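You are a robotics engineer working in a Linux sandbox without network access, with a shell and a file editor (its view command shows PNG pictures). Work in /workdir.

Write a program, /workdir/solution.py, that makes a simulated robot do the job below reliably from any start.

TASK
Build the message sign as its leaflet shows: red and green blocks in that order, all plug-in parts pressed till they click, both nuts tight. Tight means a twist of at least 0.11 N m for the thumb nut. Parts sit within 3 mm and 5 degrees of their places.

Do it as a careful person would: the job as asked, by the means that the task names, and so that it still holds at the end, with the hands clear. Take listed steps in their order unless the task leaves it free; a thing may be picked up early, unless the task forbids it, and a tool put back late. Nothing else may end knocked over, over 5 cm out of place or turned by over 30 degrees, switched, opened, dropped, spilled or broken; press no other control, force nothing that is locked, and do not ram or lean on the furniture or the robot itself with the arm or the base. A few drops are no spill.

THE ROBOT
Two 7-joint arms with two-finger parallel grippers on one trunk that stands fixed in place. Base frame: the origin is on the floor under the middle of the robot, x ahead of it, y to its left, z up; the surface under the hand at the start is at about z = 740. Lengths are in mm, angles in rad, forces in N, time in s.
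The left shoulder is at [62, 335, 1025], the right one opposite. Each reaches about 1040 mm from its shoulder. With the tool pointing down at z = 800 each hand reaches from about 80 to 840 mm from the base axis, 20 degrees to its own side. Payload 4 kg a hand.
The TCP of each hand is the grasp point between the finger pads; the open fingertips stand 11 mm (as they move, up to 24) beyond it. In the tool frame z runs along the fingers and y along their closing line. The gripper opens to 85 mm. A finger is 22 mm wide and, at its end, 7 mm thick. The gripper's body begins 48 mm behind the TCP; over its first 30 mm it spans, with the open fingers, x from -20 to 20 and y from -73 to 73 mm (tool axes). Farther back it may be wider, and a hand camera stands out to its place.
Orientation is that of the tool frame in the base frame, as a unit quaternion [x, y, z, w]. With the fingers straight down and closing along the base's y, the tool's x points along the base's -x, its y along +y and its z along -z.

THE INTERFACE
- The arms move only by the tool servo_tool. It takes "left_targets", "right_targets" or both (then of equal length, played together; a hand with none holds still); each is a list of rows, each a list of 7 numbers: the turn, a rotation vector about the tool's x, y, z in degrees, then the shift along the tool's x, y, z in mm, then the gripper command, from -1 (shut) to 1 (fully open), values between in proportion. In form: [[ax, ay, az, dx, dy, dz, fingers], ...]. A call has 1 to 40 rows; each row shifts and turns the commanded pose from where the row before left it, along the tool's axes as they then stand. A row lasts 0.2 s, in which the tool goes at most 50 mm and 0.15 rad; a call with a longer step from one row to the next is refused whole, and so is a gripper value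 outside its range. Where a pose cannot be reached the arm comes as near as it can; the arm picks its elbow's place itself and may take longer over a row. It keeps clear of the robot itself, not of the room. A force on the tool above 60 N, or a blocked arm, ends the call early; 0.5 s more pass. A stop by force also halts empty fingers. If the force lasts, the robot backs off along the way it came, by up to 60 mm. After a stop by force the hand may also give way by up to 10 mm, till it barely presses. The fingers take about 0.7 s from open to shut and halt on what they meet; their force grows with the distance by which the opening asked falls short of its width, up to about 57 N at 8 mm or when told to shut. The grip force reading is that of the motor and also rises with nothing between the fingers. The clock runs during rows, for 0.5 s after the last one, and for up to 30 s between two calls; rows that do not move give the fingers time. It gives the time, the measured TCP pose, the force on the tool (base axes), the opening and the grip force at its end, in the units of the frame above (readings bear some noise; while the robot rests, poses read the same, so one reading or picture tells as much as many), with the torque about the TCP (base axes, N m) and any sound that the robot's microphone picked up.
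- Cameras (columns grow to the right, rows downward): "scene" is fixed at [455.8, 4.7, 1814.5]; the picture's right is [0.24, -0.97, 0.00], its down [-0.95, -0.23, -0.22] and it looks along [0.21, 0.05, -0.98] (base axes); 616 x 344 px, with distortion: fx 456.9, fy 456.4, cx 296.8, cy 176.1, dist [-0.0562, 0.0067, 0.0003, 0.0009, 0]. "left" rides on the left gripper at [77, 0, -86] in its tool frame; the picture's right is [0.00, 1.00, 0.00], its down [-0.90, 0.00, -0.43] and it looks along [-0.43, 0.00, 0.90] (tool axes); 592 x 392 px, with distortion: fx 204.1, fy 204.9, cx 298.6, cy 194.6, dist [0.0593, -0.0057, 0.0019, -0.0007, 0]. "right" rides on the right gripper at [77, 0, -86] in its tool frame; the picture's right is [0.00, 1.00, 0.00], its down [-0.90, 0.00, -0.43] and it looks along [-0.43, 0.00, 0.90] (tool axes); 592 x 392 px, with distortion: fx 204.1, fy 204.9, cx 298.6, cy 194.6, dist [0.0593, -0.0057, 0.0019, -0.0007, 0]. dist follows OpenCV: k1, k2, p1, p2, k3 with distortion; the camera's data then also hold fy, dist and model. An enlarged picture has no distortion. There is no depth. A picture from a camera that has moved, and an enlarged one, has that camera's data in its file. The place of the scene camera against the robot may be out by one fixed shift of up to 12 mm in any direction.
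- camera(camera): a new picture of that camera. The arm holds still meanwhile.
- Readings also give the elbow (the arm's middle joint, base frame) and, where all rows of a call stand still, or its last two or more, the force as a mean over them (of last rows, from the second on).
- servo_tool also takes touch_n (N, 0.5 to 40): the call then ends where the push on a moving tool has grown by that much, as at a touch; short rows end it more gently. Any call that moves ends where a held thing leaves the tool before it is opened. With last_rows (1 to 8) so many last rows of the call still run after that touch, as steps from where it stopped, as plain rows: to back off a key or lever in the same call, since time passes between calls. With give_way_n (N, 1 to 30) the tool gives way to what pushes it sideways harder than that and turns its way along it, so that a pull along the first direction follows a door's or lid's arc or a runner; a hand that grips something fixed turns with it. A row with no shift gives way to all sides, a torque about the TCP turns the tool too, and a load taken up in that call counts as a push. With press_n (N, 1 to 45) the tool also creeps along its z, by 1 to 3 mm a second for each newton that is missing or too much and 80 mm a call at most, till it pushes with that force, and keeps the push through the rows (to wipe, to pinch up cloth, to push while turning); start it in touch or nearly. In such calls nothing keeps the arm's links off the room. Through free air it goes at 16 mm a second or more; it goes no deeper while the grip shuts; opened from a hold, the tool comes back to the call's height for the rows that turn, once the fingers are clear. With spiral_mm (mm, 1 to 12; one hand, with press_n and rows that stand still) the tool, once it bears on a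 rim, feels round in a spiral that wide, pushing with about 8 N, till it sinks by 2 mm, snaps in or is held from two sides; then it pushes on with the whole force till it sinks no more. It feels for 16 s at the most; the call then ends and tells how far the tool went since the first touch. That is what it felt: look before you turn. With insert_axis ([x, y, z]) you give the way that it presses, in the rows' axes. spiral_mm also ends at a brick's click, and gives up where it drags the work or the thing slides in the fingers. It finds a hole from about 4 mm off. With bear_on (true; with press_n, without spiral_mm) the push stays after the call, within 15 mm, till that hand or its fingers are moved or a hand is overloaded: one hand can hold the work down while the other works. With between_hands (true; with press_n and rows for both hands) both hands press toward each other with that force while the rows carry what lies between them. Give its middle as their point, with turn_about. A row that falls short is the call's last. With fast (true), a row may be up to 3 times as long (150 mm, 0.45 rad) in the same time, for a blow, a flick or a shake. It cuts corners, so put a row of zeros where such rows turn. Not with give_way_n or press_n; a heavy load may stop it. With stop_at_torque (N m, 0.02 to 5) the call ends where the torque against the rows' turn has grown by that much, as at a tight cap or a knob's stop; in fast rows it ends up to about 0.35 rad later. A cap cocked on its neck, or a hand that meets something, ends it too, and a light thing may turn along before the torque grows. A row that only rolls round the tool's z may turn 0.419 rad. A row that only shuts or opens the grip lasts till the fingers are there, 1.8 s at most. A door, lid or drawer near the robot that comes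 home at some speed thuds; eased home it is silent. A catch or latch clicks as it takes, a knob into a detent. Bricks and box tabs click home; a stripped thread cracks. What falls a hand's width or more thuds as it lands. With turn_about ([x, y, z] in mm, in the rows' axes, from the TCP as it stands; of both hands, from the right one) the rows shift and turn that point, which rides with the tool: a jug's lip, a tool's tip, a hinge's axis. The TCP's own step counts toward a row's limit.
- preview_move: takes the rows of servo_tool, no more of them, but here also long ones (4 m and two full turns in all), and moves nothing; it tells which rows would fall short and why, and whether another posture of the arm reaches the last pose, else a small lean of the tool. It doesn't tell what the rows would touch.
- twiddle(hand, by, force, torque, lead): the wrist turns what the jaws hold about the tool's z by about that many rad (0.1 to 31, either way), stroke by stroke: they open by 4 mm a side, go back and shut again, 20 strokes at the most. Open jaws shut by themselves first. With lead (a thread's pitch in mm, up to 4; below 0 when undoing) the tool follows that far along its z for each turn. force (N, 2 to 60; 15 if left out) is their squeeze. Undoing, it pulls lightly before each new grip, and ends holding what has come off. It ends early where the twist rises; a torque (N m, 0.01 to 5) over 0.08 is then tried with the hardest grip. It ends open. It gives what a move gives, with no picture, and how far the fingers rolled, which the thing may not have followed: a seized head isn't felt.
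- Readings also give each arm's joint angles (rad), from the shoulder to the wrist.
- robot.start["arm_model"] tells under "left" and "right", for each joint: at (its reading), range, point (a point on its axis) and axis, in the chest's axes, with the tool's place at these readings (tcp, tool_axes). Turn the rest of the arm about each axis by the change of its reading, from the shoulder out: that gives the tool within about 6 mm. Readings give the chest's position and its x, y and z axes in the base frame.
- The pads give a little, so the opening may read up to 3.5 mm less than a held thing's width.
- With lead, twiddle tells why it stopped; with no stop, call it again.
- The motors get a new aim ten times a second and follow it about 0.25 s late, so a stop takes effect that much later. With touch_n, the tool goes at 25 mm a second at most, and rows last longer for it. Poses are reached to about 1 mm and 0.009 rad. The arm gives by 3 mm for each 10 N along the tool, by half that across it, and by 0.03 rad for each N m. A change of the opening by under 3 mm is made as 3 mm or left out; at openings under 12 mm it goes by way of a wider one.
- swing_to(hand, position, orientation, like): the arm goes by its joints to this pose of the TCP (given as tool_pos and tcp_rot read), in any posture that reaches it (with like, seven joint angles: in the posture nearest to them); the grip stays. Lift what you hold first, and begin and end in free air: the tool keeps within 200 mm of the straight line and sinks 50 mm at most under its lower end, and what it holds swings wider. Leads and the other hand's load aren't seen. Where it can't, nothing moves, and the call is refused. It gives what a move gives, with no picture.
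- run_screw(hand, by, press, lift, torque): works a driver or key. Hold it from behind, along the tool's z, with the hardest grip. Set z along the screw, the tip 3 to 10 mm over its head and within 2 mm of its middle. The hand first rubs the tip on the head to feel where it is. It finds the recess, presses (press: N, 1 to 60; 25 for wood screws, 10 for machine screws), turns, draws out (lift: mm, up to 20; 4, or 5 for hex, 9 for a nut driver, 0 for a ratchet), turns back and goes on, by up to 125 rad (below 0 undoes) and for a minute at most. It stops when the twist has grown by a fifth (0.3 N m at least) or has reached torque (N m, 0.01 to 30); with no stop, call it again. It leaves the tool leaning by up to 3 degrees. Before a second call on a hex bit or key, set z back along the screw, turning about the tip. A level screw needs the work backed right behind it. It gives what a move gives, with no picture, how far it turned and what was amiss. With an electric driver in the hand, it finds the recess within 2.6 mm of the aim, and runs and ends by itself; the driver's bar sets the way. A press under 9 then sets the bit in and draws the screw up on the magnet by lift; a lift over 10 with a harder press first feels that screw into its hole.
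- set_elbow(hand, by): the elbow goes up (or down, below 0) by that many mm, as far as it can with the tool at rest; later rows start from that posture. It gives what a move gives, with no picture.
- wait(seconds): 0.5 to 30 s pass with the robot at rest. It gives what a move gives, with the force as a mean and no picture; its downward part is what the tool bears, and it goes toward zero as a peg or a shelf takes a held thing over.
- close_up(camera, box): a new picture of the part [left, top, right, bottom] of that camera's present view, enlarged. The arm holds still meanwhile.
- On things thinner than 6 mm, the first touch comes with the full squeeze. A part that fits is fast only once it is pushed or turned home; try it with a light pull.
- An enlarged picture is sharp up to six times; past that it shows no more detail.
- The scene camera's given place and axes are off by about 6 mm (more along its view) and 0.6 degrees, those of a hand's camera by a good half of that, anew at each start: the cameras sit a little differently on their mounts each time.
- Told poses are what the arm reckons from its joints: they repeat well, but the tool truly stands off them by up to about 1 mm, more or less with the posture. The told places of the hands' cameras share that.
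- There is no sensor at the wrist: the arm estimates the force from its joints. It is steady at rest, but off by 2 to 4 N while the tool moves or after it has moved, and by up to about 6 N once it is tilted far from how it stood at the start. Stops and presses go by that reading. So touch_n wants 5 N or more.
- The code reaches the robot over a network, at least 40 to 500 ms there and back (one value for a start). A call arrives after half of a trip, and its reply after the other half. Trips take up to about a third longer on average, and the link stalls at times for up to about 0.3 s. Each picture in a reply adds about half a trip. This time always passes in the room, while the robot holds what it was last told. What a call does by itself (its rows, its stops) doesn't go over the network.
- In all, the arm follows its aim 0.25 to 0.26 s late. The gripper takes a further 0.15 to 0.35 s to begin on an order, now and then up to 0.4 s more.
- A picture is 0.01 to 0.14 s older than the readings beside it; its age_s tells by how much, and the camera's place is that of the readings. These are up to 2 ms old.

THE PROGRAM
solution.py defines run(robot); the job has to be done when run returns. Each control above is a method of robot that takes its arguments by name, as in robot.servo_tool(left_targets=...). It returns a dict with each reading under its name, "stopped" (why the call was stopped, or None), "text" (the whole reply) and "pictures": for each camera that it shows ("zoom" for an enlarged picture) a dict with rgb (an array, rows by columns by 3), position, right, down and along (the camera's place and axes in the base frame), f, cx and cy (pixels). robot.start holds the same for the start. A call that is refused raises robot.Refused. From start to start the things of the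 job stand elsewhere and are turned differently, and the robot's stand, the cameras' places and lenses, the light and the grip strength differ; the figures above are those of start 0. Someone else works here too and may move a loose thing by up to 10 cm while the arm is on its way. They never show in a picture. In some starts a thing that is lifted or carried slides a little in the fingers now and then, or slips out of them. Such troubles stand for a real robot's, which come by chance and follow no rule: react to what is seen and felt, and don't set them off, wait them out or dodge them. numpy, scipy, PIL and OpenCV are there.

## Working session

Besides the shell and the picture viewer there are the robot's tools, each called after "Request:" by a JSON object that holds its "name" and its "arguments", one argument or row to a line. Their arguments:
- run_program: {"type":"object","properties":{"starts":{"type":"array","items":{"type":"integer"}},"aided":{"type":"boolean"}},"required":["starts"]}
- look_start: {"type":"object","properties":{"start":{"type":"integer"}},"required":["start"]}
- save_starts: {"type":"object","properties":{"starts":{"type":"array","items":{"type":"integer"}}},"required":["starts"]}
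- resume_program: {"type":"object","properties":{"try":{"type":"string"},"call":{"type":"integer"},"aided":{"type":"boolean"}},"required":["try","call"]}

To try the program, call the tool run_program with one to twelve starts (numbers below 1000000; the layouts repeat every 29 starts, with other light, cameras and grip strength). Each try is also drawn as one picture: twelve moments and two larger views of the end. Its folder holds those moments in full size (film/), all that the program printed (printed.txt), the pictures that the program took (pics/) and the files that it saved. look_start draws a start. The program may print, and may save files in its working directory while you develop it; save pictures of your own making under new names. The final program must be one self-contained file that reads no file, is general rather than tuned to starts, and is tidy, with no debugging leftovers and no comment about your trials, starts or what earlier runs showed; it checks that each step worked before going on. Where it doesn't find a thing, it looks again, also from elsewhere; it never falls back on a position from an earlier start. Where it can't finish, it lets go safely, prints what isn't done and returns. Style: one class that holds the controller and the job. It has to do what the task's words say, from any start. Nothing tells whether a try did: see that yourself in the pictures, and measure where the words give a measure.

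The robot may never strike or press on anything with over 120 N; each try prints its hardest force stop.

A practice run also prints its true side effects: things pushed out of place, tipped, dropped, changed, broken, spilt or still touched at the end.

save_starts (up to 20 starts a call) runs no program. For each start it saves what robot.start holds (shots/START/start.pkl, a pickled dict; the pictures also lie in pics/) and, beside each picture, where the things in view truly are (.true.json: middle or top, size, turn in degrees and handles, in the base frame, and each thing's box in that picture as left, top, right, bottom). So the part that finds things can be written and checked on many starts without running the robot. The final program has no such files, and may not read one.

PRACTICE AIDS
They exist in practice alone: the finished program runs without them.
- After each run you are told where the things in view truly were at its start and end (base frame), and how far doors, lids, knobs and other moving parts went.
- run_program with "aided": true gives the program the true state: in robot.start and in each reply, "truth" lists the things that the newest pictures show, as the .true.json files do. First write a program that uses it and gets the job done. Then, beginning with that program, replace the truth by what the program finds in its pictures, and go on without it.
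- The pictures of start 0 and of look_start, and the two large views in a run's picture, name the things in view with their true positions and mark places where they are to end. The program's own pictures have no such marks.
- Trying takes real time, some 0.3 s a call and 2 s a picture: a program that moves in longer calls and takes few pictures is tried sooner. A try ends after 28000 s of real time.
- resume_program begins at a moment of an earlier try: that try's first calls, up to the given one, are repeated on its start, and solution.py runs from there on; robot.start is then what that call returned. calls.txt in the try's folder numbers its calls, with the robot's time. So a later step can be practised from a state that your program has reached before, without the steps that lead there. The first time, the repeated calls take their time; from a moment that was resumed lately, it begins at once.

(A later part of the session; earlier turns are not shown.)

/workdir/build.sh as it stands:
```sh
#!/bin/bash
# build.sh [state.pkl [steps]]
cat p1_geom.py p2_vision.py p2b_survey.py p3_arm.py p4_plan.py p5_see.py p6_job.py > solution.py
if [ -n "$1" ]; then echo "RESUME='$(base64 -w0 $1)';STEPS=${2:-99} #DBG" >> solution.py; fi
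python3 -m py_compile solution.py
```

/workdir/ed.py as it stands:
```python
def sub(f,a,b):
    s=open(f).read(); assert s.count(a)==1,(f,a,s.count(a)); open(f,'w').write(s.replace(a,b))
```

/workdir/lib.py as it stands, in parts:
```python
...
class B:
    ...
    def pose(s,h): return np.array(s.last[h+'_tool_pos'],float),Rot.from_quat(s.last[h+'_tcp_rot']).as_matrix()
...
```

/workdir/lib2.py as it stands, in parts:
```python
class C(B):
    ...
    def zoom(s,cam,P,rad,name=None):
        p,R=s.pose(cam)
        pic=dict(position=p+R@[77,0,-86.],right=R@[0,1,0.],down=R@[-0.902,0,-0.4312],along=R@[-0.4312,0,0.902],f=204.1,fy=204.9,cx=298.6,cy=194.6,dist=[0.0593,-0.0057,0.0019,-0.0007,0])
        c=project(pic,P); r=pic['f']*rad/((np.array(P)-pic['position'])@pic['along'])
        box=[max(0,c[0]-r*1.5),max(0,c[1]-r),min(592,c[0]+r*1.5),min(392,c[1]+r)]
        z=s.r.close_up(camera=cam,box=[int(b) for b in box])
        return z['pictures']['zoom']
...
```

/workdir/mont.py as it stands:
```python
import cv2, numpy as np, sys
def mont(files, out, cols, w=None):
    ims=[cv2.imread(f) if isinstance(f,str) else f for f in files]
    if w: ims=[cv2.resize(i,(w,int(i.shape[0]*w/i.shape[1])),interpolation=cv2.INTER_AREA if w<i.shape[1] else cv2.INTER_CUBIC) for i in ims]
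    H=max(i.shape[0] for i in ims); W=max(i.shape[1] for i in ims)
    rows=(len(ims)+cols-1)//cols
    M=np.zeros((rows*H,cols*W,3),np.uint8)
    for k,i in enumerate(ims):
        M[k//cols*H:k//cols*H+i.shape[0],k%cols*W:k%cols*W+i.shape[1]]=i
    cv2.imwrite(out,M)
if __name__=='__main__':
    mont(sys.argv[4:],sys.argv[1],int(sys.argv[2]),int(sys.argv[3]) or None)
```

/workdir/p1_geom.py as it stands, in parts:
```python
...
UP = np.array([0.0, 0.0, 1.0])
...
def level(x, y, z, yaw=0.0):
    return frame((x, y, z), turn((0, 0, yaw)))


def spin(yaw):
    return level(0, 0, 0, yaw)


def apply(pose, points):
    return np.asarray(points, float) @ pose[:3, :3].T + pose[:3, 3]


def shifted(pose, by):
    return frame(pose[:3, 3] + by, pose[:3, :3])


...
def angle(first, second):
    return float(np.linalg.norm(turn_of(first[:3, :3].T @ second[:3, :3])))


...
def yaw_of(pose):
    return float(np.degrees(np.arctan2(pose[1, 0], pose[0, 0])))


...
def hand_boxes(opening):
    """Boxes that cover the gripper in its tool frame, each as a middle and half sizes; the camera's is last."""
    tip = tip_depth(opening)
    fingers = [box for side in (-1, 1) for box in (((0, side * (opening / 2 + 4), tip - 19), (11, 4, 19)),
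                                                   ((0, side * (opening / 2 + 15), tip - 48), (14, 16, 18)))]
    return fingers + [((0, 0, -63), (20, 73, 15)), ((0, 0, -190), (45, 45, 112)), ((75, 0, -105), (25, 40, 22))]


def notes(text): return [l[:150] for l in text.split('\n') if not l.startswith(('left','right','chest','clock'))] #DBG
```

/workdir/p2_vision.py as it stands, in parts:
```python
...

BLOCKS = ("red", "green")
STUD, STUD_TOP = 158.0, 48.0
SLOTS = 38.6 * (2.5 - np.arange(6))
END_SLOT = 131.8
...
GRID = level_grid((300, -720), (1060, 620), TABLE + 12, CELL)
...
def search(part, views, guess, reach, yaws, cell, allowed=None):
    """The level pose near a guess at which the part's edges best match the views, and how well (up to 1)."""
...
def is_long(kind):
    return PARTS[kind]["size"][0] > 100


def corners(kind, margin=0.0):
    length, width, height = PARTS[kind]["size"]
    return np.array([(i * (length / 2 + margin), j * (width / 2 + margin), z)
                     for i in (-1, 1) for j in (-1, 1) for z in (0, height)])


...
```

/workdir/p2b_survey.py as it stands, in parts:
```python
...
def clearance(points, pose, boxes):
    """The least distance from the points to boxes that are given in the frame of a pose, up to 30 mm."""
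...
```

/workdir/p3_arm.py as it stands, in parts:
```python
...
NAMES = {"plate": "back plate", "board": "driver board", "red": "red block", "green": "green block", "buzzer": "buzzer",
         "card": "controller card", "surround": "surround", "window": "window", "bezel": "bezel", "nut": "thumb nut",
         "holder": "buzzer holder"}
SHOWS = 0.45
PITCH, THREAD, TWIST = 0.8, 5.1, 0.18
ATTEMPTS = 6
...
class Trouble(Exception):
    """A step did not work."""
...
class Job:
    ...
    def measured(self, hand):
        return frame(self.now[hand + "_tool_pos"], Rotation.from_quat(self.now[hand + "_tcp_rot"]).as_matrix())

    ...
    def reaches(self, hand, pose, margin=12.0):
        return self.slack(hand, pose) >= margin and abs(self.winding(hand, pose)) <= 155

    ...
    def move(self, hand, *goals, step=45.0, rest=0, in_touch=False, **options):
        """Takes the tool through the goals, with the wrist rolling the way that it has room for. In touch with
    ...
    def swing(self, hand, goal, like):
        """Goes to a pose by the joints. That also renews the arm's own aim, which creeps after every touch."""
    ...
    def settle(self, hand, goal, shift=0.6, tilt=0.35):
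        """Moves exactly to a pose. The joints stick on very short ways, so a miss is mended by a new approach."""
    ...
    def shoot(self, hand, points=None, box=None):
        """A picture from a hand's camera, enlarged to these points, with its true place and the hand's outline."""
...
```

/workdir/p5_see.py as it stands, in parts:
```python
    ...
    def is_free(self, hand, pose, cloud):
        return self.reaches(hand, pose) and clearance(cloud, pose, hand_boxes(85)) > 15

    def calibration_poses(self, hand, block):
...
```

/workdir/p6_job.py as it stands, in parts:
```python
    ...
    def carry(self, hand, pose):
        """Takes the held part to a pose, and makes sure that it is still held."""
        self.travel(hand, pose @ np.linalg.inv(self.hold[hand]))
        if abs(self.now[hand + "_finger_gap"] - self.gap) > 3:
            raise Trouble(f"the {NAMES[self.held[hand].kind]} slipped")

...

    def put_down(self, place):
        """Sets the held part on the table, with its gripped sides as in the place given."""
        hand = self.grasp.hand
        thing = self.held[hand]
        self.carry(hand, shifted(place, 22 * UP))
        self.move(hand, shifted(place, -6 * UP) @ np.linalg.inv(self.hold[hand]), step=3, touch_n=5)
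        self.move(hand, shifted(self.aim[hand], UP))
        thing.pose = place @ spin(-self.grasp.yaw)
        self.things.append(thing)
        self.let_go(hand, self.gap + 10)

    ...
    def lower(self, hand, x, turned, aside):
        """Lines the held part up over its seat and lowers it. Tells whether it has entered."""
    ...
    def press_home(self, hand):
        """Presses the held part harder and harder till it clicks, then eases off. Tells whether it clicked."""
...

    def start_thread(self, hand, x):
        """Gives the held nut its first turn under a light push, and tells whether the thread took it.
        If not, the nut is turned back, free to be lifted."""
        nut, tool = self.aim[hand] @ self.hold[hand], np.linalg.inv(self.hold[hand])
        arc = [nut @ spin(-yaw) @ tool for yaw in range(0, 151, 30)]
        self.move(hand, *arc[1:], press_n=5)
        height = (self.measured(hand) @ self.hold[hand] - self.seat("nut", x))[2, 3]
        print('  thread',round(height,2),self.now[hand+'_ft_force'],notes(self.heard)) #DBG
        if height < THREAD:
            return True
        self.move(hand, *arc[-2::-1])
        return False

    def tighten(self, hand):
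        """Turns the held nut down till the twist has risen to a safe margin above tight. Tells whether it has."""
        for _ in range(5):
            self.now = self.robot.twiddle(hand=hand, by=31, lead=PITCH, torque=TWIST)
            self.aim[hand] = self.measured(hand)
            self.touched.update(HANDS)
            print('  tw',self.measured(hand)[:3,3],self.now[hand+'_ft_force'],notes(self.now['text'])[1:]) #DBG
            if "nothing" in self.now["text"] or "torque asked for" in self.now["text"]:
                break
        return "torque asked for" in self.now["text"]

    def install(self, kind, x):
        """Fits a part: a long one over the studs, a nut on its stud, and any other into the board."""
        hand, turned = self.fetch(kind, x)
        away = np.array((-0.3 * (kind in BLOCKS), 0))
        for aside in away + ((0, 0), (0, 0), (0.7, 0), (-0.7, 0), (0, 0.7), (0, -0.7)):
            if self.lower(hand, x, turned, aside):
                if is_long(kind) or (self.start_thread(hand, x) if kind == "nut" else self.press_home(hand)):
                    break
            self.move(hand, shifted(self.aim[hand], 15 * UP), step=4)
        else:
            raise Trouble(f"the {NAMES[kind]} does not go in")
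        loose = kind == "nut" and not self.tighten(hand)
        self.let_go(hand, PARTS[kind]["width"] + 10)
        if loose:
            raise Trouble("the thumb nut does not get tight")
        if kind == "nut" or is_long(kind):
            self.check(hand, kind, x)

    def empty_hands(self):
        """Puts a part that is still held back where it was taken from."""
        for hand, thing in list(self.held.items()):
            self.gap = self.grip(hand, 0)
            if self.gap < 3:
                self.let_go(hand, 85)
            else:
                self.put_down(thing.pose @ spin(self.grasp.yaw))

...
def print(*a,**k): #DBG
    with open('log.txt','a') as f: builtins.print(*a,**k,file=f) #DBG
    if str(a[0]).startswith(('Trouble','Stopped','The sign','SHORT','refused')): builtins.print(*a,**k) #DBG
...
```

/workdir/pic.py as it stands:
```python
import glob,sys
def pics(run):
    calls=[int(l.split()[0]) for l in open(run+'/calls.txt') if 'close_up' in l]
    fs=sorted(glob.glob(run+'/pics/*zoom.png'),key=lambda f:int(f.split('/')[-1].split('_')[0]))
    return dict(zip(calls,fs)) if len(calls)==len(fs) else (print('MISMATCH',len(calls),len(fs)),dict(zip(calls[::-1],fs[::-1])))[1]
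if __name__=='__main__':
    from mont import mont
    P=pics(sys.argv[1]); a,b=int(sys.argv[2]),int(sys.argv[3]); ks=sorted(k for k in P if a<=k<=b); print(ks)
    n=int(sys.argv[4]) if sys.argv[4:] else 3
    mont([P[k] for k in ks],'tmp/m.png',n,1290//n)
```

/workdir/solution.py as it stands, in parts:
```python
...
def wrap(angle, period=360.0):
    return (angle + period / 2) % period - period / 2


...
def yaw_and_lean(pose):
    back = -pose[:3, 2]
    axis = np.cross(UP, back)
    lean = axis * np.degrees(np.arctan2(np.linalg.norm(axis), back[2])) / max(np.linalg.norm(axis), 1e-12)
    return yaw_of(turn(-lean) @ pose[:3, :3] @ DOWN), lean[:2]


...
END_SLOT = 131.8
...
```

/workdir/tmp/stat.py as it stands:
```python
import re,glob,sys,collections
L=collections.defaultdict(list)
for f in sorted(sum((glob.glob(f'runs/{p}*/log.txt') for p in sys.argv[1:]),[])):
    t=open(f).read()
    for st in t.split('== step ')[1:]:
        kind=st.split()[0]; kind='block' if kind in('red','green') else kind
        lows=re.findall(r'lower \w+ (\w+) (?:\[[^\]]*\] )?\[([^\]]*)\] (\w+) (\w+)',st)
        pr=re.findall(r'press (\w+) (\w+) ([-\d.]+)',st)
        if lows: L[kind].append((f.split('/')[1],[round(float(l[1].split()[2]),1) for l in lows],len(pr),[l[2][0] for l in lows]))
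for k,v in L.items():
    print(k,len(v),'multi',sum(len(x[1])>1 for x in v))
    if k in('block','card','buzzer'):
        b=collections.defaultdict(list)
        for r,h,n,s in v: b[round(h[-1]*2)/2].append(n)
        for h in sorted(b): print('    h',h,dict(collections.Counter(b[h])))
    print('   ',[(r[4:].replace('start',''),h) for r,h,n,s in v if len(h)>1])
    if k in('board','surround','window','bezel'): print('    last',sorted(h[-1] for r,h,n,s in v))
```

```bash
cd /workdir && cat > tmp/nuts.py <<'EOF'
import re,glob,sys
for f in sorted(sum((glob.glob(f'runs/{p}*/log.txt') for p in sys.argv[1:]),[])):
    t=open(f).read().split('\n')
    L=[l for l in t if re.search(r'lower nut|  thread|  tw |CHECK nut',l)]
    if not L: continue
    s=''
    for l in L:
        if 'lower nut' in l:
            m=re.findall(r'\[([^\]]*)\] (True|False)',l); s+=' L%s'%(m[-1][0].split()[-1] if m else '?')
        elif 'thread' in l: s+=' T'+l.split()[1]
        elif 'tw ' in l: s+=('!' if 'torque asked' in l else '0' if 'nothing' in l else '-')
        else: s+=' C'+l.split()[2]+' |'
    print(f.split('/')[1].replace('start',''),s[:260])
EOF
python3 tmp/nuts.py 029 030 031 032 033 034 043; grep "  tw " runs/043_start101/log.txt | cut -c1-330
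```

```text
029_21  L-0.64 T4.73--! C0.92 | L-0.82 T4.47--! C0.95 |
029_22  L0.5 T4.77--! C0.92 | L-0.13 L0.13 L0.45 L0.3 L0.11 L0.47 L0.6 T4.63--! C0.89 |
029_28  L0.48 T4.62--! C0.88 | L-0.12 L0.85 T4.7--! C0.98 |
031_10  L4.55 T4.35--! C0.86 | L4.6 T4.2--! C0.91 |
031_12  L8.63 L4.83 T4.34--! C0.88 | L8.26 L4.46 T3.87--! C0.89 |
031_15  L5.05 T4.65--! C0.89 | L2.58 T2.29--! C0.98 |
031_27  L5.22 T4.72--! C0.89 | L4.73 T4.24--! C0.95 |
031_28  L9.31 L5.11 T4.71--! C0.91 | L5.55 T4.85--! C0.92 |
032_33  L5.22 T4.82--! C0.88 |
032_36  L4.81 T4.41--! C0.92 | L4.77 T4.18--! C0.84 |
032_37  L4.7 T4.3--! C0.91 | L4.81 T4.51--! C0.89 |
032_43  L4.57 T4.27--! C0.88 | L5.1 T4.81--! C0.97 |
032_52  L4.12 T3.72--! C0.83 | L4.71 T4.32--! C0.89 |
032_53  L4.87 T4.77--! C0.94 | L4.08 T3.58--! C0.91 |
032_54  L5.08 T4.78--! C0.95 | L7.77 L4.77 T4.49--! C0.95 |
032_55  L7.9 L3.5 T3.3--! C0.92 | L4.62 T4.42--! C0.91 |
033_33  L5.03 T4.33--! C0.89 | L4.29 T3.69--! C0.95 |
034_60  L8.47 L4.57 T4.38--! C0.94 | L4.73 T4.74--! C0.89 |
034_62  L4.74 T4.54--! C0.81 | L3.89 T3.59--! C0.92 |
034_63  L8.06 L4.16 T3.55--! C0.91 | L8.48 L4.88 T4.29--! C0.89 |
034_64  L8.03 L3.93 T3.64--! C0.81 | L8.29 L4.09 T3.6--! C0.86 |
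034_69  L4.76 T4.16--! C0.81 | L4.33 T4.03--! C0.88 |
034_71  L8.71 L4.91 T4.62--! C0.88 | L8.35 L4.45 T3.94--! C0.92 |
034_74  L4.63 T4.23--! C0.89 | L4.82 T4.42--! C0.92 |
034_75  L4.7 T4.5--! C0.95 | L4.93 T4.53--! C0.92 |
034_77  L4.68 T4.38--! C0.75 | L4.98 T4.57--! C0.89 |
034_78  L5.15 T4.55--! C0.8 | L8.68 L4.88 T4.4--! C0.95 |
043_101  L4.59 T4.09--! C0.98 | L5.23 T4.83--! C0.98 |
043_102  L4.74 T4.44--! C0.91 | L4.74 T4.34--! C0.91 |
043_103  L5.44 T5.14
043_104  L5.14 T4.84--! C0.91 | L4.89 T4.59--! C0.92 |
043_105  L5.07 T4.77--! C0.92 | L4.48 T4.28--! C0.88 |
043_106  L5.24 T4.63--! C0.81 | L4.9 T4.8--! C0.95 |
043_107  L5.07 T4.87--! C0.84 | L4.67 T4.27--! C0.92 |
043_108  L4.51 T4.12--! C0.92 | L8.52 L5.02 T4.62--! C0.95 | C0.59 |
043_110  L8.71 L4.81 T4.21--! C0.83 | L4.74 T4.45--! C0.88 |
  tw [664.1 178.  811.9] [0.1, -0.1, 0.3] ['strokes: 6']
  tw [663.8 178.3 810.4] [0.5, -1.1, -0.2] ['strokes: 6']
  tw [664.1 177.9 810.2] [0.0, -0.4, 0.6] ['strokes: 4', 'stopped: the twist at the wrist rose to the torque asked for']
  tw [ 625.8 -136.1  810.1] [1.1, 0.7, -1.0] ['strokes: 6']
  tw [ 625.8 -136.1  808.7] [-1.7, 1.4, -0.2] ['strokes: 6']
  tw [ 626.7 -136.   808.1] [0.1, -0.7, -0.6] ['strokes: 4', 'stopped: the twist at the wrist rose to the torque asked for']
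```

```bash
cd /workdir && ls runs/043_start103/film; python3 pic.py runs/043_start103 554 563 3; awk '$1>=553 && $1<=564' runs/043_start103/calls.txt | tr '\n' ';'
```

```text
00_0s.png
01_30s.png
02_102s.png
03_129s.png
04_174s.png
05_242s.png
06_300s.png
07_415s.png
08_511s.png
09_631s.png
10_873s.png
11_936s.png
[554, 560, 562]
553 865.4 s servo_tool;554 865.5 s close_up;555 873.4 s servo_tool;556 875.3 s swing_to;557 879.3 s servo_tool;558 880.9 s servo_tool;559 881.9 s swing_to;560 882.0 s close_up;561 885.1 s servo_tool;562 885.2 s close_up;563 887.5 s servo_tool;564 888.3 s servo_tool;
```

View /workdir/runs/043_start103/film.png

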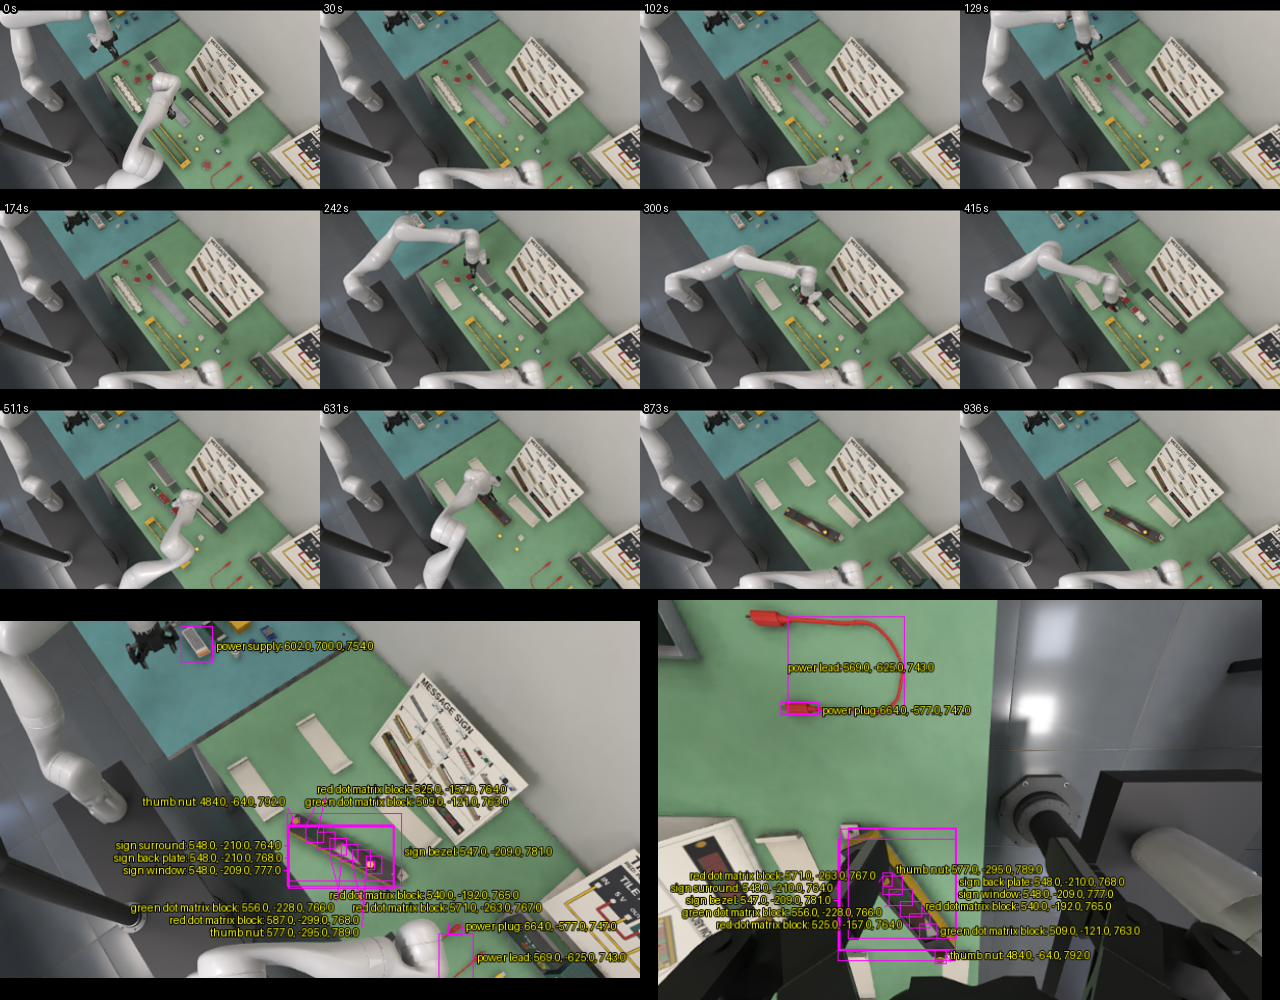

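```bash
cd /workdir && for r in 105 102; do echo "## $r"; grep -B7 -A3 "force on the tool passed" runs/043_start$r/log.txt | grep -v -E "locate|label|settle|taken" | sed -E 's/SHORT right stopped in row.*measured one/STOP/' | cut -c1-170 | head -26; done; echo; for r in 107 108; do grep -B3 -A2 SHORT runs/043_start$r/log.txt | cut -c1-150; done
```

```text
## 105
pick card right 9.6 0 [ 0.3 -0.3 -0.6] None
  held 0.74 [-0.03 -0.   -0.18] [-0.05 -0.09 -0.08] [0.74, 0.74, 0.44, 0.44]
  sign 1.0 [612.75  69.7  739.86] 93.05 [0.11 0.3  0.26]
lower card right [0.05 0.2  4.65] True False 
  press 20 False 20.2;  press 32 False 32.3;  press 45 False 45.9;  press None False 48.8;  press None False 51.3;STOP [0.32 0.38 7.3 ] 0.23889872962184303 110 [0.171, 1.
  press None False 1.5;  held 0.76 [-0.03  0.   -0.02] [ 0.01 -0.22  0.01] [0.76, 0.76, 0.23, 0.22]
  sign 0.98 [613.03  69.7  739.91] 93.16 [0.11 0.29 0.27]
lower card right [-0.24  0.1   4.52] True False 
  press 20 False 20.6;  press 32 False 31.2;  press 45 False 44.7;  press None False 49.2;  press None False 52.3;STOP [0.26 0.35 7.5 ] 0.2630713130008009 110 [0.18, 1.07
  press None False 3.2;  held 0.76 [-0.03  0.    0.15] [ 0.06 -0.12  0.08] [0.76, 0.76, 0.19, 0.19]
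  sign 0.99 [613.1   69.77 739.91] 93.25 [0.11 0.29 0.27]
lower card right [0.43 0.48 4.6 ] True False 
  press 20 False 21.2;  press 32 False 31.6;  press 45 False 45.0;  press None False 48.1;  press None False 52.6;STOP [2.98 1.86 7.91] 0.3879904629505978 110 [0.192, 1.0
  press None False 1.9;  held 0.76 [-0.04  0.    0.12] [ 0.03 -0.23  0.04] [0.76, 0.34, 0.24, 0.24]
  sign 1.0 [613.33  69.92 739.9 ] 93.3 [0.11 0.29 0.27]
lower card right [0.01 0.76 4.48] True False 
## 102
lower card right [0.47 0.41 2.59] True False 
  press 20 False 20.9;  press 32 False 29.9;  press 45 False 45.7;  press None False 49.2;  press None False 51.8;  press None False 56.0;  press None False 58.8;  held 0
  sign 1.0 [685.98 -33.66 739.86] 95.33 [0.11 0.28 0.26]
lower card right [0.53 0.07 2.3 ] True False 
  press 20 False 17.7;  press 32 False 31.5;  press 45 False 44.6;  press None False 47.2;  press None False 50.1;  press None False 55.1;  press None False 58.8;  held 0
  sign 1.0 [686.59 -33.49 739.88] 95.41 [0.11 0.28 0.26]
lower card right [0.16 0.43 2.45] False False 
  press 20 False 20.5;  press 32 False 33.6;  press 45 False 45.2;  press None False 49.9;  press None False 52.8;  press None False 54.0;STOP [1.97 0.74 9.9 ] 0.36792642
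  press None False 5.5;  held 0.75 [ 0.02 -0.   -1.82] [-0.02  0.45 -0.01] [0.75, 0.75, 0.13, 0.33]
  sign 1.0 [686.65 -33.28 739.88] 95.44 [0.11 0.28 0.26]
lower card right [ 0.19 -0.22  2.91] True False 
  press 20 False 20.5;  press 32 False 33.5;  press 45 False 44.4;STOP [ 0.33 -0.83 -1.6 ] 0.29417896424217393 70 [0.079, 1.138, -0.478, 0.883, 0.459, 1.206, 1.196] [440.
  press None True 5.4;== step surround 0 t 711 call 458

   settle [-0.12  0.92  0.25] [-0.21 -0.06 -0.03]
lower red right [-0.12 -0.08  4.25] True False 
lower red right [-1.52  4.32  0.85] False False None
  press 20 False 19.7;  press 32 False 31.1;  press 45 True 44.6;SHORT right  [-3.54  2.98 -0.9 ] 0.17408067538081717 133 [0.173, 0.956, -0.52, 1.243,
== step red -96 t 447 call 243
  locate red 0.8 1.0 ends 1 [667.1 347.9 739.9] 32.0
--
  sign 0.8 [594.43 -32.27 739.95] 96.61 [0.1  0.19 0.27]
lower red right [ 0.45 -0.66  5.02] True False 
lower red right [-1.35  5.04  1.42] False False None
  press 20 False 19.9;  press 32 True 32.4;SHORT right  [-2.03  5.64 -1.06] 0.194409054495374 143 [0.047, 0.976, -0.661, 1.281, 0.623, 1.089, 0.909] [
== step buzzer 132 t 547 call 297
  locate buzzer 0.87 0.99 ends 1 [ 507.1 -320.5  740.1] -0.0
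lower red left [ 0.49 -0.62  3.63] True False 
lower red left [-1.71  1.58  0.43] False False None
  press 20 False 20.5;  press 32 False 32.6;  press 45 True 45.0;== step green -19 t 448 call 195
SHORT left  [13.2   6.65  2.64] 1.5091097268622358 229 [-0.3, 0.333, 0.236, 1.602, -0.073, 1.22, -0.997] [190.9, 376.0, 1421.9] [-1.6, -0.2, -0.9] []
  locate green 0.81 1.0 ends 1 [ 692.1 -406.   740.1] 17.89
  label [0.31 0.99]
--
  sign 1.0 [651.91 -46.48 740.07] 90.46 [0.1  0.11 0.25]
lower red right [0.18 0.43 8.56] True False 
lower red right [-0.52 -1.47  1.16] False False None
  press 20 False 20.2;  press 32 True 32.5;SHORT right  [-2.33 -4.55 -0.3 ] 0.6632776189506191 92 [0.183, 1.021, -0.415, 1.042, 0.38, 1.148, 0.997] [4
== step red -96 t 642 call 287
  locate red 0.77 1.0 ends 1 [673.  245.  740.2] 79.25
```

```bash
cd /workdir && python3 tmp/stat.py 031 032 034 043 | grep -A14 -E "^(card|buzzer)" | cut -c1-250; cat > tmp/card.py <<'EOF'
import re,glob,sys
for f in sorted(sum((glob.glob(f'runs/{p}*/log.txt') for p in sys.argv[2:]),[])):
    t=open(f).read()
    for st in t.split('== step ')[1:]:
        if st.startswith(sys.argv[1]):
            g=lambda p:[re.sub(r'\s+',' ',x) for x in re.findall(p,st)]
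            print(f.split('/')[1].replace('start',''),g(r'pick \w+ (\w+)'),'taken',g(r'taken (.*)')[-1:],'L',g(r'lower \w+ \w+ (?:\[[^\]]*\] )?\[([^\]]*)\]'),'P',len(g(r'press (\w+)')))
EOF
python3 tmp/card.py card 032 034 043 | cut -c1-230
```

```text
buzzer 34 multi 2
    h -0.5 {0: 1}
    h 0.0 {0: 1}
    h 0.5 {1: 2, 2: 1}
    h 1.0 {2: 13, 1: 4}
    h 1.5 {1: 3, 2: 4}
    h 2.0 {2: 2}
    h 2.5 {3: 1, 2: 2}
    [('54', [3.8, -0.1]), ('107', [4.6, -0.4])]
card 34 multi 2
    h 3.0 {25: 1}
    h 4.0 {1: 1, 3: 1, 2: 3}
    h 4.5 {2: 4, 1: 2, 3: 2, 21: 1}
    h 5.0 {3: 4, 2: 7}
    h 5.5 {3: 2, 2: 3, 5: 1}
    h 6.0 {3: 1, 2: 1}
    [('102', [2.6, 2.3, 2.5, 2.9]), ('105', [4.7, 4.5, 4.6, 4.5])]
surround 34 multi 13
    [('10', [12.8, 2.1]), ('54', [13.8, 0.2]), ('60', [16.4, 1.6]), ('62', [12.5, 13.4, 1.5]), ('67', [4.1, 4.0, 3.3]), ('69', [7.1, 2.4]), ('71', [14.2, 13.5, 0.5]), ('74', [13.6, 0.9]), ('76', [23.6, 14.3, 13.9, 23.5, 21.5, 2.8]), ('78', [23.9, 13.
    last [0.2, 0.5, 0.6, 0.7, 0.7, 0.8, 0.9, 0.9, 0.9, 0.9, 0.9, 0.9, 0.9, 0.9, 1.0, 1.0, 1.0, 1.0, 1.2, 1.2, 1.2, 1.3, 1.3, 1.4, 1.4, 1.5, 1.6, 1.9, 2.0, 2.0, 2.1, 2.4, 2.8, 3.3]
window 33 multi 2
    [('55', [15.4, 5.1]), ('64', [15.8, 3.8])]
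    last [3.3, 3.3, 3.4, 3.5, 3.5, 3.6, 3.6, 3.6, 3.6, 3.7, 3.7, 3.7, 3.8, 3.8, 3.8, 3.8, 3.8, 3.8, 3.9, 3.9, 4.0, 4.0, 4.1, 4.2, 4.2, 4.3, 4.3, 4.8, 4.9, 4.9, 4.9, 5.1, 5.8]
bezel 33 multi 2
032_33 ['right'] taken ['0.72 [ 1.32 -0. -0.03] [-0. 0.12 0.01]'] L ['-0.09 0.6 4.84'] P 2
032_36 ['right'] taken ['0.78 [ 0.84 0. -0.04] [-0.01 0.2 -0.11]'] L ['0.15 0.7 4.89'] P 3
032_37 ['right'] taken ['0.64 [ 0.18 -0. -0.02] [0.01 0.13 0.14]'] L [' 0.05 -0.25 4.59'] P 1
032_43 ['right'] taken ['0.78 [ 1.34 -0. -0.03] [-0.02 0.05 -0.21]'] L ['0.23 0.39 5.37'] P 2
032_52 ['right'] taken ['0.75 [ 0.64 -0. -0. ] [-0.01 -0.18 -0.1 ]'] L [' 0.07 -0.37 4.96'] P 2
032_53 ['right', 'right'] taken ['0.8 [ 1.26 -0. -0.02] [ 0. 0.03 -0.03]'] L ['0.26 0.02 5.27'] P 2
032_54 ['right', 'right'] taken ['0.75 [-0.04 -0. -0.02] [-0. 0.04 -0.02]'] L ['-0.46 -0.12 5.41'] P 2
032_55 ['right'] taken ['0.51 [ 0.22 -0. 0.01] [-0.02 0.05 -0.2 ]'] L ['-0.25 0.33 5.75'] P 3
034_60 ['right'] taken ['0.71 [ 0.62 -0. -0.01] [-0.03 0.12 -0.24]'] L ['-0.16 -0.12 4.19'] P 1
034_62 ['right'] taken ['0.71 [ 0.27 0. -0. ] [ 0. -0.11 0.01]'] L ['0.15 0.48 4.2 '] P 3
034_63 ['right'] taken ['0.7 [-0.8 0. -0.01] [ 0. -0.05 0.03]'] L ['-0.52 0.16 5.2 '] P 2
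034_64 ['right'] taken ['0.65 [ 1.09 0. -0.03] [-0.01 0.1 -0.03]'] L ['0.17 0.19 5.07'] P 2
034_67 ['right'] taken ['0.66 [ 1.42 -0. -0.02] [0. 0.07 0.01]'] L ['0.37 0.14 5.22'] P 2
034_69 ['right'] taken ['0.71 [-0.45 -0. -0.02] [-0.01 0.11 -0.1 ]'] L [' 0.19 -0.46 4.94'] P 3
034_71 ['right', 'right'] taken ['0.62 [ 0.52 0. -0. ] [-0.01 0.05 -0.05]'] L ['0.63 0.14 4.45'] P 2
034_74 ['right'] taken ['0.71 [-0.1 -0. -0.02] [-0. -0.04 -0.01]'] L ['-0.1 0.24 5.76'] P 2
034_75 ['right'] taken ['0.7 [ 0.56 -0. -0.03] [0. 0.15 0.18]'] L ['0.02 0.69 4.21'] P 2
034_76 ['right'] taken ['0.72 [-0.64 -0. -0.02] [-0.04 0.12 -0.27]'] L ['0.13 0.62 4.38'] P 3
034_77 ['right'] taken ['0.75 [-0.51 -0. -0. ] [ 0.05 -0.09 0.42]'] L ['-0.26 -0.16 4.94'] P 3
034_78 ['right', 'right'] taken ['0.74 [-0.46 0. -0.03] [-0.01 0.14 -0.04]'] L [' 0.4 -0.21 5.41'] P 5
043_101 ['right'] taken ['0.76 [-0.4 -0. -0.01] [ 0.01 -0.07 0.11]'] L ['0.26 0.3 4.02'] P 2
043_102 ['right'] taken ['0.16 [ 0.82 -0. -0. ] [-0.01 0.01 -0.06]'] L ['0.47 0.41 2.59', '0.53 0.07 2.3 ', '0.16 0.43 2.45', ' 0.19 -0.22 2.91'] P 25
043_103 ['right'] taken ['0.74 [-0.7 0. -0. ] [ 0.01 -0.03 0.13]'] L ['-0.12 0.47 4.42'] P 2
043_104 ['right'] taken ['0.65 [-0.84 -0. 0. ] [0. 0.08 0.02]'] L ['-0.32 -0.28 4.27'] P 1
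043_105 ['right'] taken ['0.74 [-0.27 0. -0.02] [0.01 0.15 0.05]'] L ['0.05 0.2 4.65', '-0.24 0.1 4.52', '0.43 0.48 4.6 ', '0.01 0.76 4.48'] P 21
043_106 ['right'] taken ['0.79 [ 1.62 -0. -0.02] [-0.01 0.04 -0.08]'] L ['-0.09 0.36 5.23'] P 2
043_107 ['right', 'right'] taken ['0.64 [ 0.11 -0. -0.02] [-0.03 0.08 -0.21]'] L ['-0.07 -0.46 4.21'] P 2
043_108 ['right'] taken ['0.75 [-0.57 -0. 0. ] [ 0.02 -0.11 0.17]'] L ['-0.28 0.61 4.72'] P 3
043_110 ['right'] taken ['0.78 [ 1.52 0. -0. ] [-0. -0.13 -0.1 ]'] L ['0.15 0.19 4.89'] P 2
```

```bash
cd /workdir && cat > tmp/e1.py <<'EOF'
from ed import sub
s=open('p6_job.py').read()
a=s.index('    def start_thread('); b=s.index('    def tighten(')
s=s[:a]+s[b:]
open('p6_job.py','w').write(s)
sub('p6_job.py','''        """Turns the held nut down till the twist has risen to a safe margin above tight. Tells whether it has."""
''','''        """Starts the held nut on its thread under a light push, then turns it down till the twist has risen to a
        safe margin above tight. Tells whether it has."""
        nut, tool = self.aim[hand] @ self.hold[hand], np.linalg.inv(self.hold[hand])
        self.move(hand, *(nut @ spin(-yaw) @ tool for yaw in range(30, 151, 30)), press_n=5)
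        print('  thread',(self.measured(hand) @ self.hold[hand])[2,3].round(2)-780,self.now[hand+'_ft_force'],notes(self.heard)) #DBG
''')
sub('p6_job.py','''            if self.lower(hand, x, turned, aside):
                if is_long(kind) or (self.start_thread(hand, x) if kind == "nut" else self.press_home(hand)):
                    break
''','''            if self.lower(hand, x, turned, aside) and (kind not in PLUG_IN or self.press_home(hand)):
                break
''')
sub('p6_job.py','''        if kind == "nut" or is_long(kind):
            self.check''','''        if kind not in PLUG_IN:
            self.check''')
sub('p2_vision.py','BLOCKS = ("red", "green")\n','BLOCKS = ("red", "green")\nPLUG_IN = (*BLOCKS, "buzzer", "card")\n')
sub('p3_arm.py','PITCH, THREAD, TWIST = 0.8, 5.1, 0.18','PITCH, TWIST = 0.8, 0.18')
sub('p6_job.py','''    def put_down(self, place):
        """Sets the held part on the table, with its gripped sides as in the place given."""
        hand = self.grasp.hand
        thing = self.held[hand]
        self.carry(hand, shifted(place, 22 * UP))
        self.move(hand, shifted(place, -6 * UP) @ np.linalg.inv(self.hold[hand]), step=3, touch_n=5)
''','''    def put_down(self, place, new=True):
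        """Sets the held part down, with its gripped sides as in the place given. At a new place it has to come to
        lie on the table itself."""
        hand = self.grasp.hand
        thing, goal = self.held[hand], place @ np.linalg.inv(self.hold[hand])
        self.carry(hand, shifted(place, 25 * UP))
        for push in (5, 8):
            self.move(hand, shifted(goal, -6 * UP), step=3, touch_n=push)
            landed = (self.measured(hand) - goal)[2, 3] < 3.5 and angle(self.measured(hand), goal) < 2
            print('  put',thing.kind,(self.measured(hand) - goal)[2, 3].round(1),round(angle(self.measured(hand), goal),1)) #DBG
            if landed:
                break
        if new and not landed:
            raise Trouble(f"something lies where the {NAMES[thing.kind]} is to go")
''')
sub('p6_job.py','self.put_down(thing.pose @ spin(self.grasp.yaw))','self.put_down(thing.pose @ spin(self.grasp.yaw), new=False)')
sub('p5_see.py','''        return self.reaches(hand, pose) and clearance(cloud, pose, hand_boxes(85)) > 15
''','''        surveyed = GRID[0, 0, 1] + 75 < pose[1, 3] < GRID[0, -1, 1] - 75
        return surveyed and self.reaches(hand, pose) and clearance(cloud, pose, hand_boxes(85)) > 15
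''')
EOF
./px tmp/e1.py; grep "== step" runs/043_start105/log.txt | sed 's/.*== step//' | tr '\n' ';'
cat > tmp/exp2.py <<'EOF'
def feel_in(self,hand,home):
    seat=home@self.hold[hand]; sg=level(*seat[:3,3],yaw_of(self.sign))
    for off in [(x,0) for x in (0,-3,-2,-1.2,-.6,.6,1.2,2,3)]+[(0,y) for y in (-3,-2,-1,1,2,3)]:
        h=shifted(home,sg[:3,:3]@[*off,0])
        self.move(hand,shifted(h,25*UP)); self.swing(hand,shifted(h,25*UP),self.now[hand+'_joint angles'])
        self.settle(hand,shifted(h,11*UP))
        self.move(hand,shifted(h,-UP),step=3,touch_n=6)
        a=(np.linalg.inv(sg)@self.measured(hand)@self.hold[hand])[:3,3]
        self.move(hand,rest=4,press_n=8)
        b=(np.linalg.inv(sg)@self.measured(hand)@self.hold[hand])[:3,3]
        print('OFF',off,a.round(1),b.round(1),self.now[hand+'_ft_force'],'snap' in self.heard)
        if off in((0,0),(3,0)): self.shoot(hand,apply(seat,corners('card',10)))
        self.move(hand,shifted(self.aim[hand],12*UP),step=4)
    raise SystemExit
Job.feel_in=feel_in
_r=run
def run(robot):
    try: _r(robot)
    except SystemExit: pass
EOF
```

```text
 plate 0 t 144 call 62; board 0 t 166 call 64; green 96 t 200 call 88; red 58 t 235 call 112; red 19 t 266 call 138; green -19 t 303 call 166; red -58 t 355 call 195; red -96 t 388 call 221; buzzer 132 t 432 call 251; card -132 t 461 call 275; surround 0 t 570 call 352; window 0 t 625 call 384; bezel 0 t 655 call 406; nut 158 t 694 call 431; nut 158 t 731 call 459; nut -158 t 982 call 512;
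```

```bash
cd /workdir && ./build.sh runs/043_start105/state_275.pkl 1 && cat tmp/exp2.py >> solution.py
```

```text
(no output)
```

Request:
{"name": "resume_program", "arguments": {
  "try": "043_start105",
  "call": 275
}}

```text
start 105: the program ran to its end; ended at 639 s after 135 calls; force stops 0; side effects: sign card is still touched; picture: runs/044_start105/film.png
truly, at the start (base frame, mm): sign back plate middle [611.0, 71.0, 764.0], turned -87.0 degrees; driver board middle [461.0, 264.0, 758.0], turned -89.0 degrees; sign surround middle [493.0, -94.0, 752.0], turned -92.0 degrees; sign window middle [734.0, 259.0, 755.0], turned -90.0 degrees; sign bezel middle [728.0, -149.0, 756.0], turned -87.0 degrees; green dot matrix block middle [574.0, 391.0, 747.0], turned 80.0 degrees; red dot matrix block middle [549.0, 310.0, 747.0], turned 109.0 degrees; red dot matrix block middle [569.0, -337.0, 747.0], turned 168.0 degrees; green dot matrix block middle [577.0, -203.0, 747.0], turned -90.0 degrees; red dot matrix block middle [578.0, 458.0, 747.0], turned -163.0 degrees; red dot matrix block middle [614.0, 309.0, 747.0], turned 151.0 degrees; controller card middle [649.0, -300.0, 747.0], turned -64.0 degrees; buzzer middle [424.0, -64.0, 748.0], turned -47.0 degrees; thumb nut middle [514.0, -363.0, 747.0], turned 2.0 degrees; thumb nut middle [700.0, -382.0, 747.0], turned 158.0 degrees; parts rest middle [461.0, 264.0, 747.0], turned -89.0 degrees
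truly, at the end (base frame, mm): sign back plate middle [610.0, 70.0, 764.0], turned -87.0 degrees; driver board middle [610.0, 70.0, 756.0], turned -87.0 degrees; sign surround middle [493.0, -94.0, 752.0], turned -92.0 degrees; sign window middle [734.0, 259.0, 755.0], turned -90.0 degrees; sign bezel middle [728.0, -149.0, 756.0], turned -87.0 degrees; green dot matrix block middle [605.0, 167.0, 762.0], turned -87.0 degrees; red dot matrix block middle [607.0, 128.0, 762.0], turned 93.0 degrees; red dot matrix block middle [613.0, 12.0, 762.0], turned -87.0 degrees; green dot matrix block middle [611.0, 51.0, 762.0], turned -87.0 degrees; red dot matrix block middle [615.0, -27.0, 762.0], turned 93.0 degrees; red dot matrix block middle [609.0, 89.0, 762.0], turned 93.0 degrees; controller card middle [616.0, -61.0, 773.0], turned 93.0 degrees; buzzer middle [603.0, 202.0, 762.0], turned -89.0 degrees; thumb nut middle [700.0, -382.0, 747.0], turned 158.0 degrees; parts rest middle [728.0, -149.0, 747.0], turned -87.0 degrees; buzzer holder middle [640.0, -220.0, 745.0], turned -90.0 degrees
SHORT right  [-0.54 -0.33 -7.1 ] 0.1483078070670034 108 [0.171, 1.068, -0.644, 1.108, 0.614, 1.143, 0.827] [423.0, -274.0, 1230.9] [0.3, 1.4, -1.2] []
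SHORT right  [ 0.3  -0.23 -7.  ] 0.2624214953604102 109 [0.169, 1.066, -0.637, 1.103, 0.604, 1.148, 0.84] [422.2, -275.0, 1231.0] [0.3, 0.3, -1.8] []
SHORT right  [-0.08 -0.03 -7.3 ] 0.380397289249043 109 [0.178, 1.063, -0.623, 1.105, 0.593, 1.143, 0.838] [421.0, -271.9, 1233.1] [0.8, 1.1, -2.5] []
SHORT right  [-0.44  0.08 -6.9 ] 0.2331170813613292 109 [0.183, 1.059, -0.613, 1.107, 0.585, 1.136, 0.843] [420.2, -269.9, 1233.9] [-1.2, -1.0, -2.3] []
SHORT right  [-0.48 -0.03 -6.6 ] 0.23311708136132947 109 [0.187, 1.056, -0.606, 1.108, 0.578, 1.134, 0.846] [419.0, -269.0, 1235.1] [-1.1, 1.5, -2.3] []
SHORT right  [-0.11  0.17 -5.1 ] 0.23311708136132947 108 [0.19, 1.056, -0.599, 1.103, 0.569, 1.138, 0.85] [419.2, -267.1, 1235.0] [0.7, -1.3, -0.5] []
SHORT right  [-0.08 -0.33 -7.2 ] 0.23311708136132947 108 [0.194, 1.056, -0.59, 1.105, 0.564, 1.131, 0.853] [419.1, -265.8, 1235.0] [0.8, -0.1, -1.3] []
SHORT right  [-0.54 -0.32 -6.  ] 0.23311708136132947 108 [0.199, 1.052, -0.585, 1.103, 0.557, 1.131, 0.855] [418.2, -264.9, 1236.0] [-2.2, -0.1, -1.4] []
SHORT right  [ 0.31 -0.22 -6.9 ] 0.23311708136132947 107 [0.202, 1.054, -0.578, 1.098, 0.55, 1.133, 0.859] [418.0, -262.9, 1236.2] [0.4, 1.3, -0.9] []
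SHORT right  [-0.14 -0.49 -6.8 ] 0.1914379359048366 106 [0.201, 1.056, -0.571, 1.091, 0.545, 1.133, 0.871] [417.8, -263.9, 1235.2] [-0.2, -0.3, -2.2] []
SHORT right  [ 0.16 -0.23 -5.8 ] 0.1914379359048366 106 [0.202, 1.051, -0.564, 1.094, 0.538, 1.131, 0.873] [417.0, -263.1, 1237.0] [-0.2, 0.7, -1.9] []
SHORT right  [ 0.16  0.01 -5.7 ] 0.1914379359048366 107 [0.204, 1.049, -0.559, 1.1, 0.532, 1.127, 0.873] [417.1, -261.8, 1238.1] [0.1, 0.6, -1.6] []
SHORT right  [-0.38 -0.07 -7.  ] 0.2676220951265515 109 [0.208, 1.042, -0.548, 1.115, 0.527, 1.112, 0.871] [415.0, -261.9, 1239.8] [2.5, 0.3, -2.4] []
SHORT right  [-0.68 -0.32 -6.1 ] 0.14241886387423533 110 [0.208, 1.037, -0.545, 1.119, 0.515, 1.112, 0.88] [413.9, -262.2, 1241.9] [0.7, 0.3, -1.5] []
SHORT right  [-0.15 -0.07 -5.7 ] 0.1483078070670034 111 [0.208, 1.033, -0.539, 1.124, 0.51, 1.107, 0.88] [412.9, -262.1, 1242.9] [1.1, 0.7, -0.4] []
```

```bash
cd /workdir && grep -E "OFF|held|taken|sign" runs/044*/log.txt | cut -c1-150
```

```text
  taken 0.64 [-0.05 -0.   -0.01] [-0.05  0.11 -0.37]
  held 0.64 [-0.   -0.   -0.22] [-0.01  0.05 -0.  ] [0.64, 0.62, 0.4, 0.38]
  sign 0.99 [612.68  69.74 739.9 ] 93.02 [0.11 0.3  0.27]
OFF (0, 0) [0.1 0.2 4.6] [0.2 0.1 4.3] [-2.5, -1.4, 8.9] False
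OFF (-3, 0) [-3.4 -0.2  4.7] [-3.1 -0.7  4.7] [-1.5, -1.8, 8.8] False
OFF (-2, 0) [-2.   0.   4.6] [-1.8 -0.2  4.4] [-3.4, -1.0, 8.9] False
OFF (-1.2, 0) [-0.6  0.4  4.6] [-0.6  0.1  4.3] [-4.4, -2.1, 7.7] False
OFF (-0.6, 0) [-0.7  0.1  5. ] [-0.5 -0.1  4.5] [-4.9, -1.7, 8.9] False
OFF (0.6, 0) [ 0.7 -0.   4.9] [ 0.9 -0.4  4.2] [-0.9, -1.3, 7.2] False
OFF (1.2, 0) [ 0.8 -0.   4.4] [ 0.9 -0.2  4.4] [-3.1, -1.4, 8.1] False
OFF (2, 0) [1.8 0.4 4.4] [ 2.2 -0.2  4.5] [-2.6, -1.1, 7.7] False
OFF (3, 0) [ 2.8 -0.2  4.6] [ 3.  -0.8  4.6] [-0.3, 0.3, 7.7] False
OFF (0, -3) [-0.4 -2.8  4.7] [-0.2 -3.3  4.7] [-3.5, -1.3, 9.2] False
OFF (0, -2) [-0.5 -2.2  4.6] [-0.4 -2.6  4.6] [-2.1, -0.7, 7.8] False
OFF (0, -1) [ 0.5 -0.4  5.4] [ 0.4 -0.6  4.2] [-3.9, -0.2, 8.4] False
OFF (0, 1) [0.3 0.3 4.5] [0.3 0.2 4.2] [-0.1, -0.2, 8.4] False
OFF (0, 2) [-0.1  1.4  4.9] [-0.1  1.3  4.5] [-0.2, -0.6, 7.7] False
OFF (0, 3) [0.2 2.5 4.6] [0.2 2.6 4.4] [-0.3, -0.8, 8.7] False
```

```bash
cd /workdir; ls runs/044_start105/pics | tail -6; python3 - <<'EOF'
import glob,sys
sys.path.insert(0,'/workdir')
from mont import mont
fs=sorted(glob.glob('/workdir/runs/044_start105/pics/*zoom.png'))
mont(fs[-3:],'/workdir/tmp/m.png',3,430)
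EOF
```

```text
330_zoom.json
330_zoom.png
338_zoom.json
338_zoom.png
402_zoom.json
402_zoom.png
```

View /workdir/tmp/m.png

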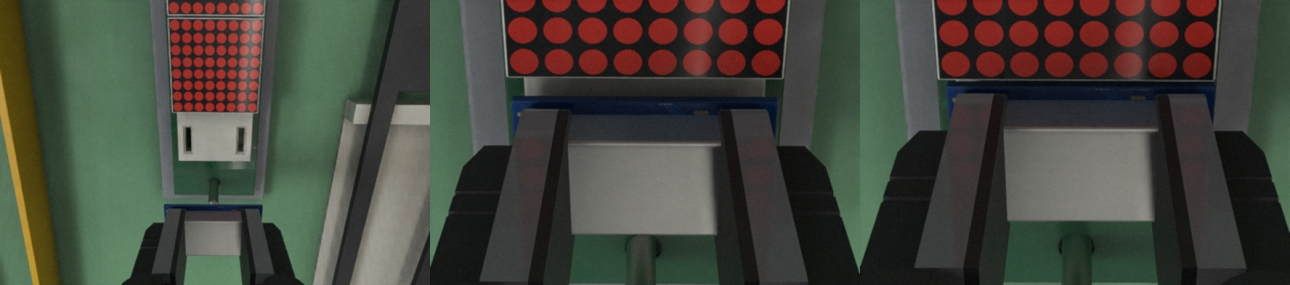

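```bash
cd /workdir && cat > tmp/exp3.py <<'EOF'
def press_home(self,hand):
    sg=self.seat('card',-END_SLOT)
    def say(tag):
        p=np.linalg.inv(sg)@self.measured(hand)@self.hold[hand]
        lean=yaw_and_lean(self.measured(hand))[1]
        print('P',tag,p[:3,3].round(1),round(wrap(yaw_of(p),180),1),lean.round(2),self.now[hand+'_ft_force'],self.now[hand+'_torque'],'snap' in self.heard,self.now['stopped'])
    say('touch')
    for f in (8,14,20,26,32,38,45,45,45):
        self.move(hand,rest=6,press_n=f); say(f)
        if 'snap' in self.heard: break
    self.move(hand,rest=6,press_n=2); say(2)
    raise SystemExit
Job.press_home=press_home
_r=run
def run(robot):
    try: _r(robot)
    except SystemExit: pass
EOF
./build.sh runs/043_start105/state_275.pkl 1 && cat tmp/exp3.py >> solution.py
```

```text
(no output)
```

Request:
{"name": "resume_program", "arguments": {
  "try": "043_start105",
  "call": 275
}}

```text
start 105: the program ran to its end; ended at 518 s after 37 calls; force stops 0; side effects: sign card is still touched; picture: runs/045_start105/film.png
truly, at the start (base frame, mm): sign back plate middle [611.0, 71.0, 764.0], turned -87.0 degrees; driver board middle [461.0, 264.0, 758.0], turned -89.0 degrees; sign surround middle [493.0, -94.0, 752.0], turned -92.0 degrees; sign window middle [734.0, 259.0, 755.0], turned -90.0 degrees; sign bezel middle [728.0, -149.0, 756.0], turned -87.0 degrees; green dot matrix block middle [574.0, 391.0, 747.0], turned 80.0 degrees; red dot matrix block middle [549.0, 310.0, 747.0], turned 109.0 degrees; red dot matrix block middle [569.0, -337.0, 747.0], turned 168.0 degrees; green dot matrix block middle [577.0, -203.0, 747.0], turned -90.0 degrees; red dot matrix block middle [578.0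, 458.0, 747.0], turned -163.0 degrees; red dot matrix block middle [614.0, 309.0, 747.0], turned 151.0 degrees; controller card middle [649.0, -300.0, 747.0], turned -64.0 degrees; buzzer middle [424.0, -64.0, 748.0], turned -47.0 degrees; thumb nut middle [514.0, -363.0, 747.0], turned 2.0 degrees; thumb nut middle [700.0, -382.0, 747.0], turned 158.0 degrees; parts rest middle [461.0, 264.0, 747.0], turned -89.0 degrees
truly, at the end (base frame, mm): sign back plate middle [612.0, 70.0, 764.0], turned -87.0 degrees; driver board middle [612.0, 70.0, 756.0], turned -87.0 degrees; sign surround middle [493.0, -94.0, 752.0], turned -92.0 degrees; sign window middle [734.0, 259.0, 755.0], turned -90.0 degrees; sign bezel middle [728.0, -149.0, 756.0], turned -87.0 degrees; green dot matrix block middle [607.0, 167.0, 762.0], turned -87.0 degrees; red dot matrix block middle [609.0, 128.0, 762.0], turned 93.0 degrees; red dot matrix block middle [616.0, 12.0, 762.0], turned -87.0 degrees; green dot matrix block middle [613.0, 51.0, 762.0], turned -87.0 degrees; red dot matrix block middle [618.0, -26.0, 762.0], turned 93.0 degrees; red dot matrix block middle [611.0, 90.0, 762.0], turned 93.0 degrees; controller card middle [620.0, -60.0, 766.0], turned 93.0 degrees; buzzer middle [605.0, 202.0, 762.0], turned -89.0 degrees; thumb nut middle [700.0, -382.0, 747.0], turned 158.0 degrees; parts rest middle [728.0, -149.0, 747.0], turned -87.0 degrees; buzzer holder middle [640.0, -220.0, 745.0], turned -90.0 degrees
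```

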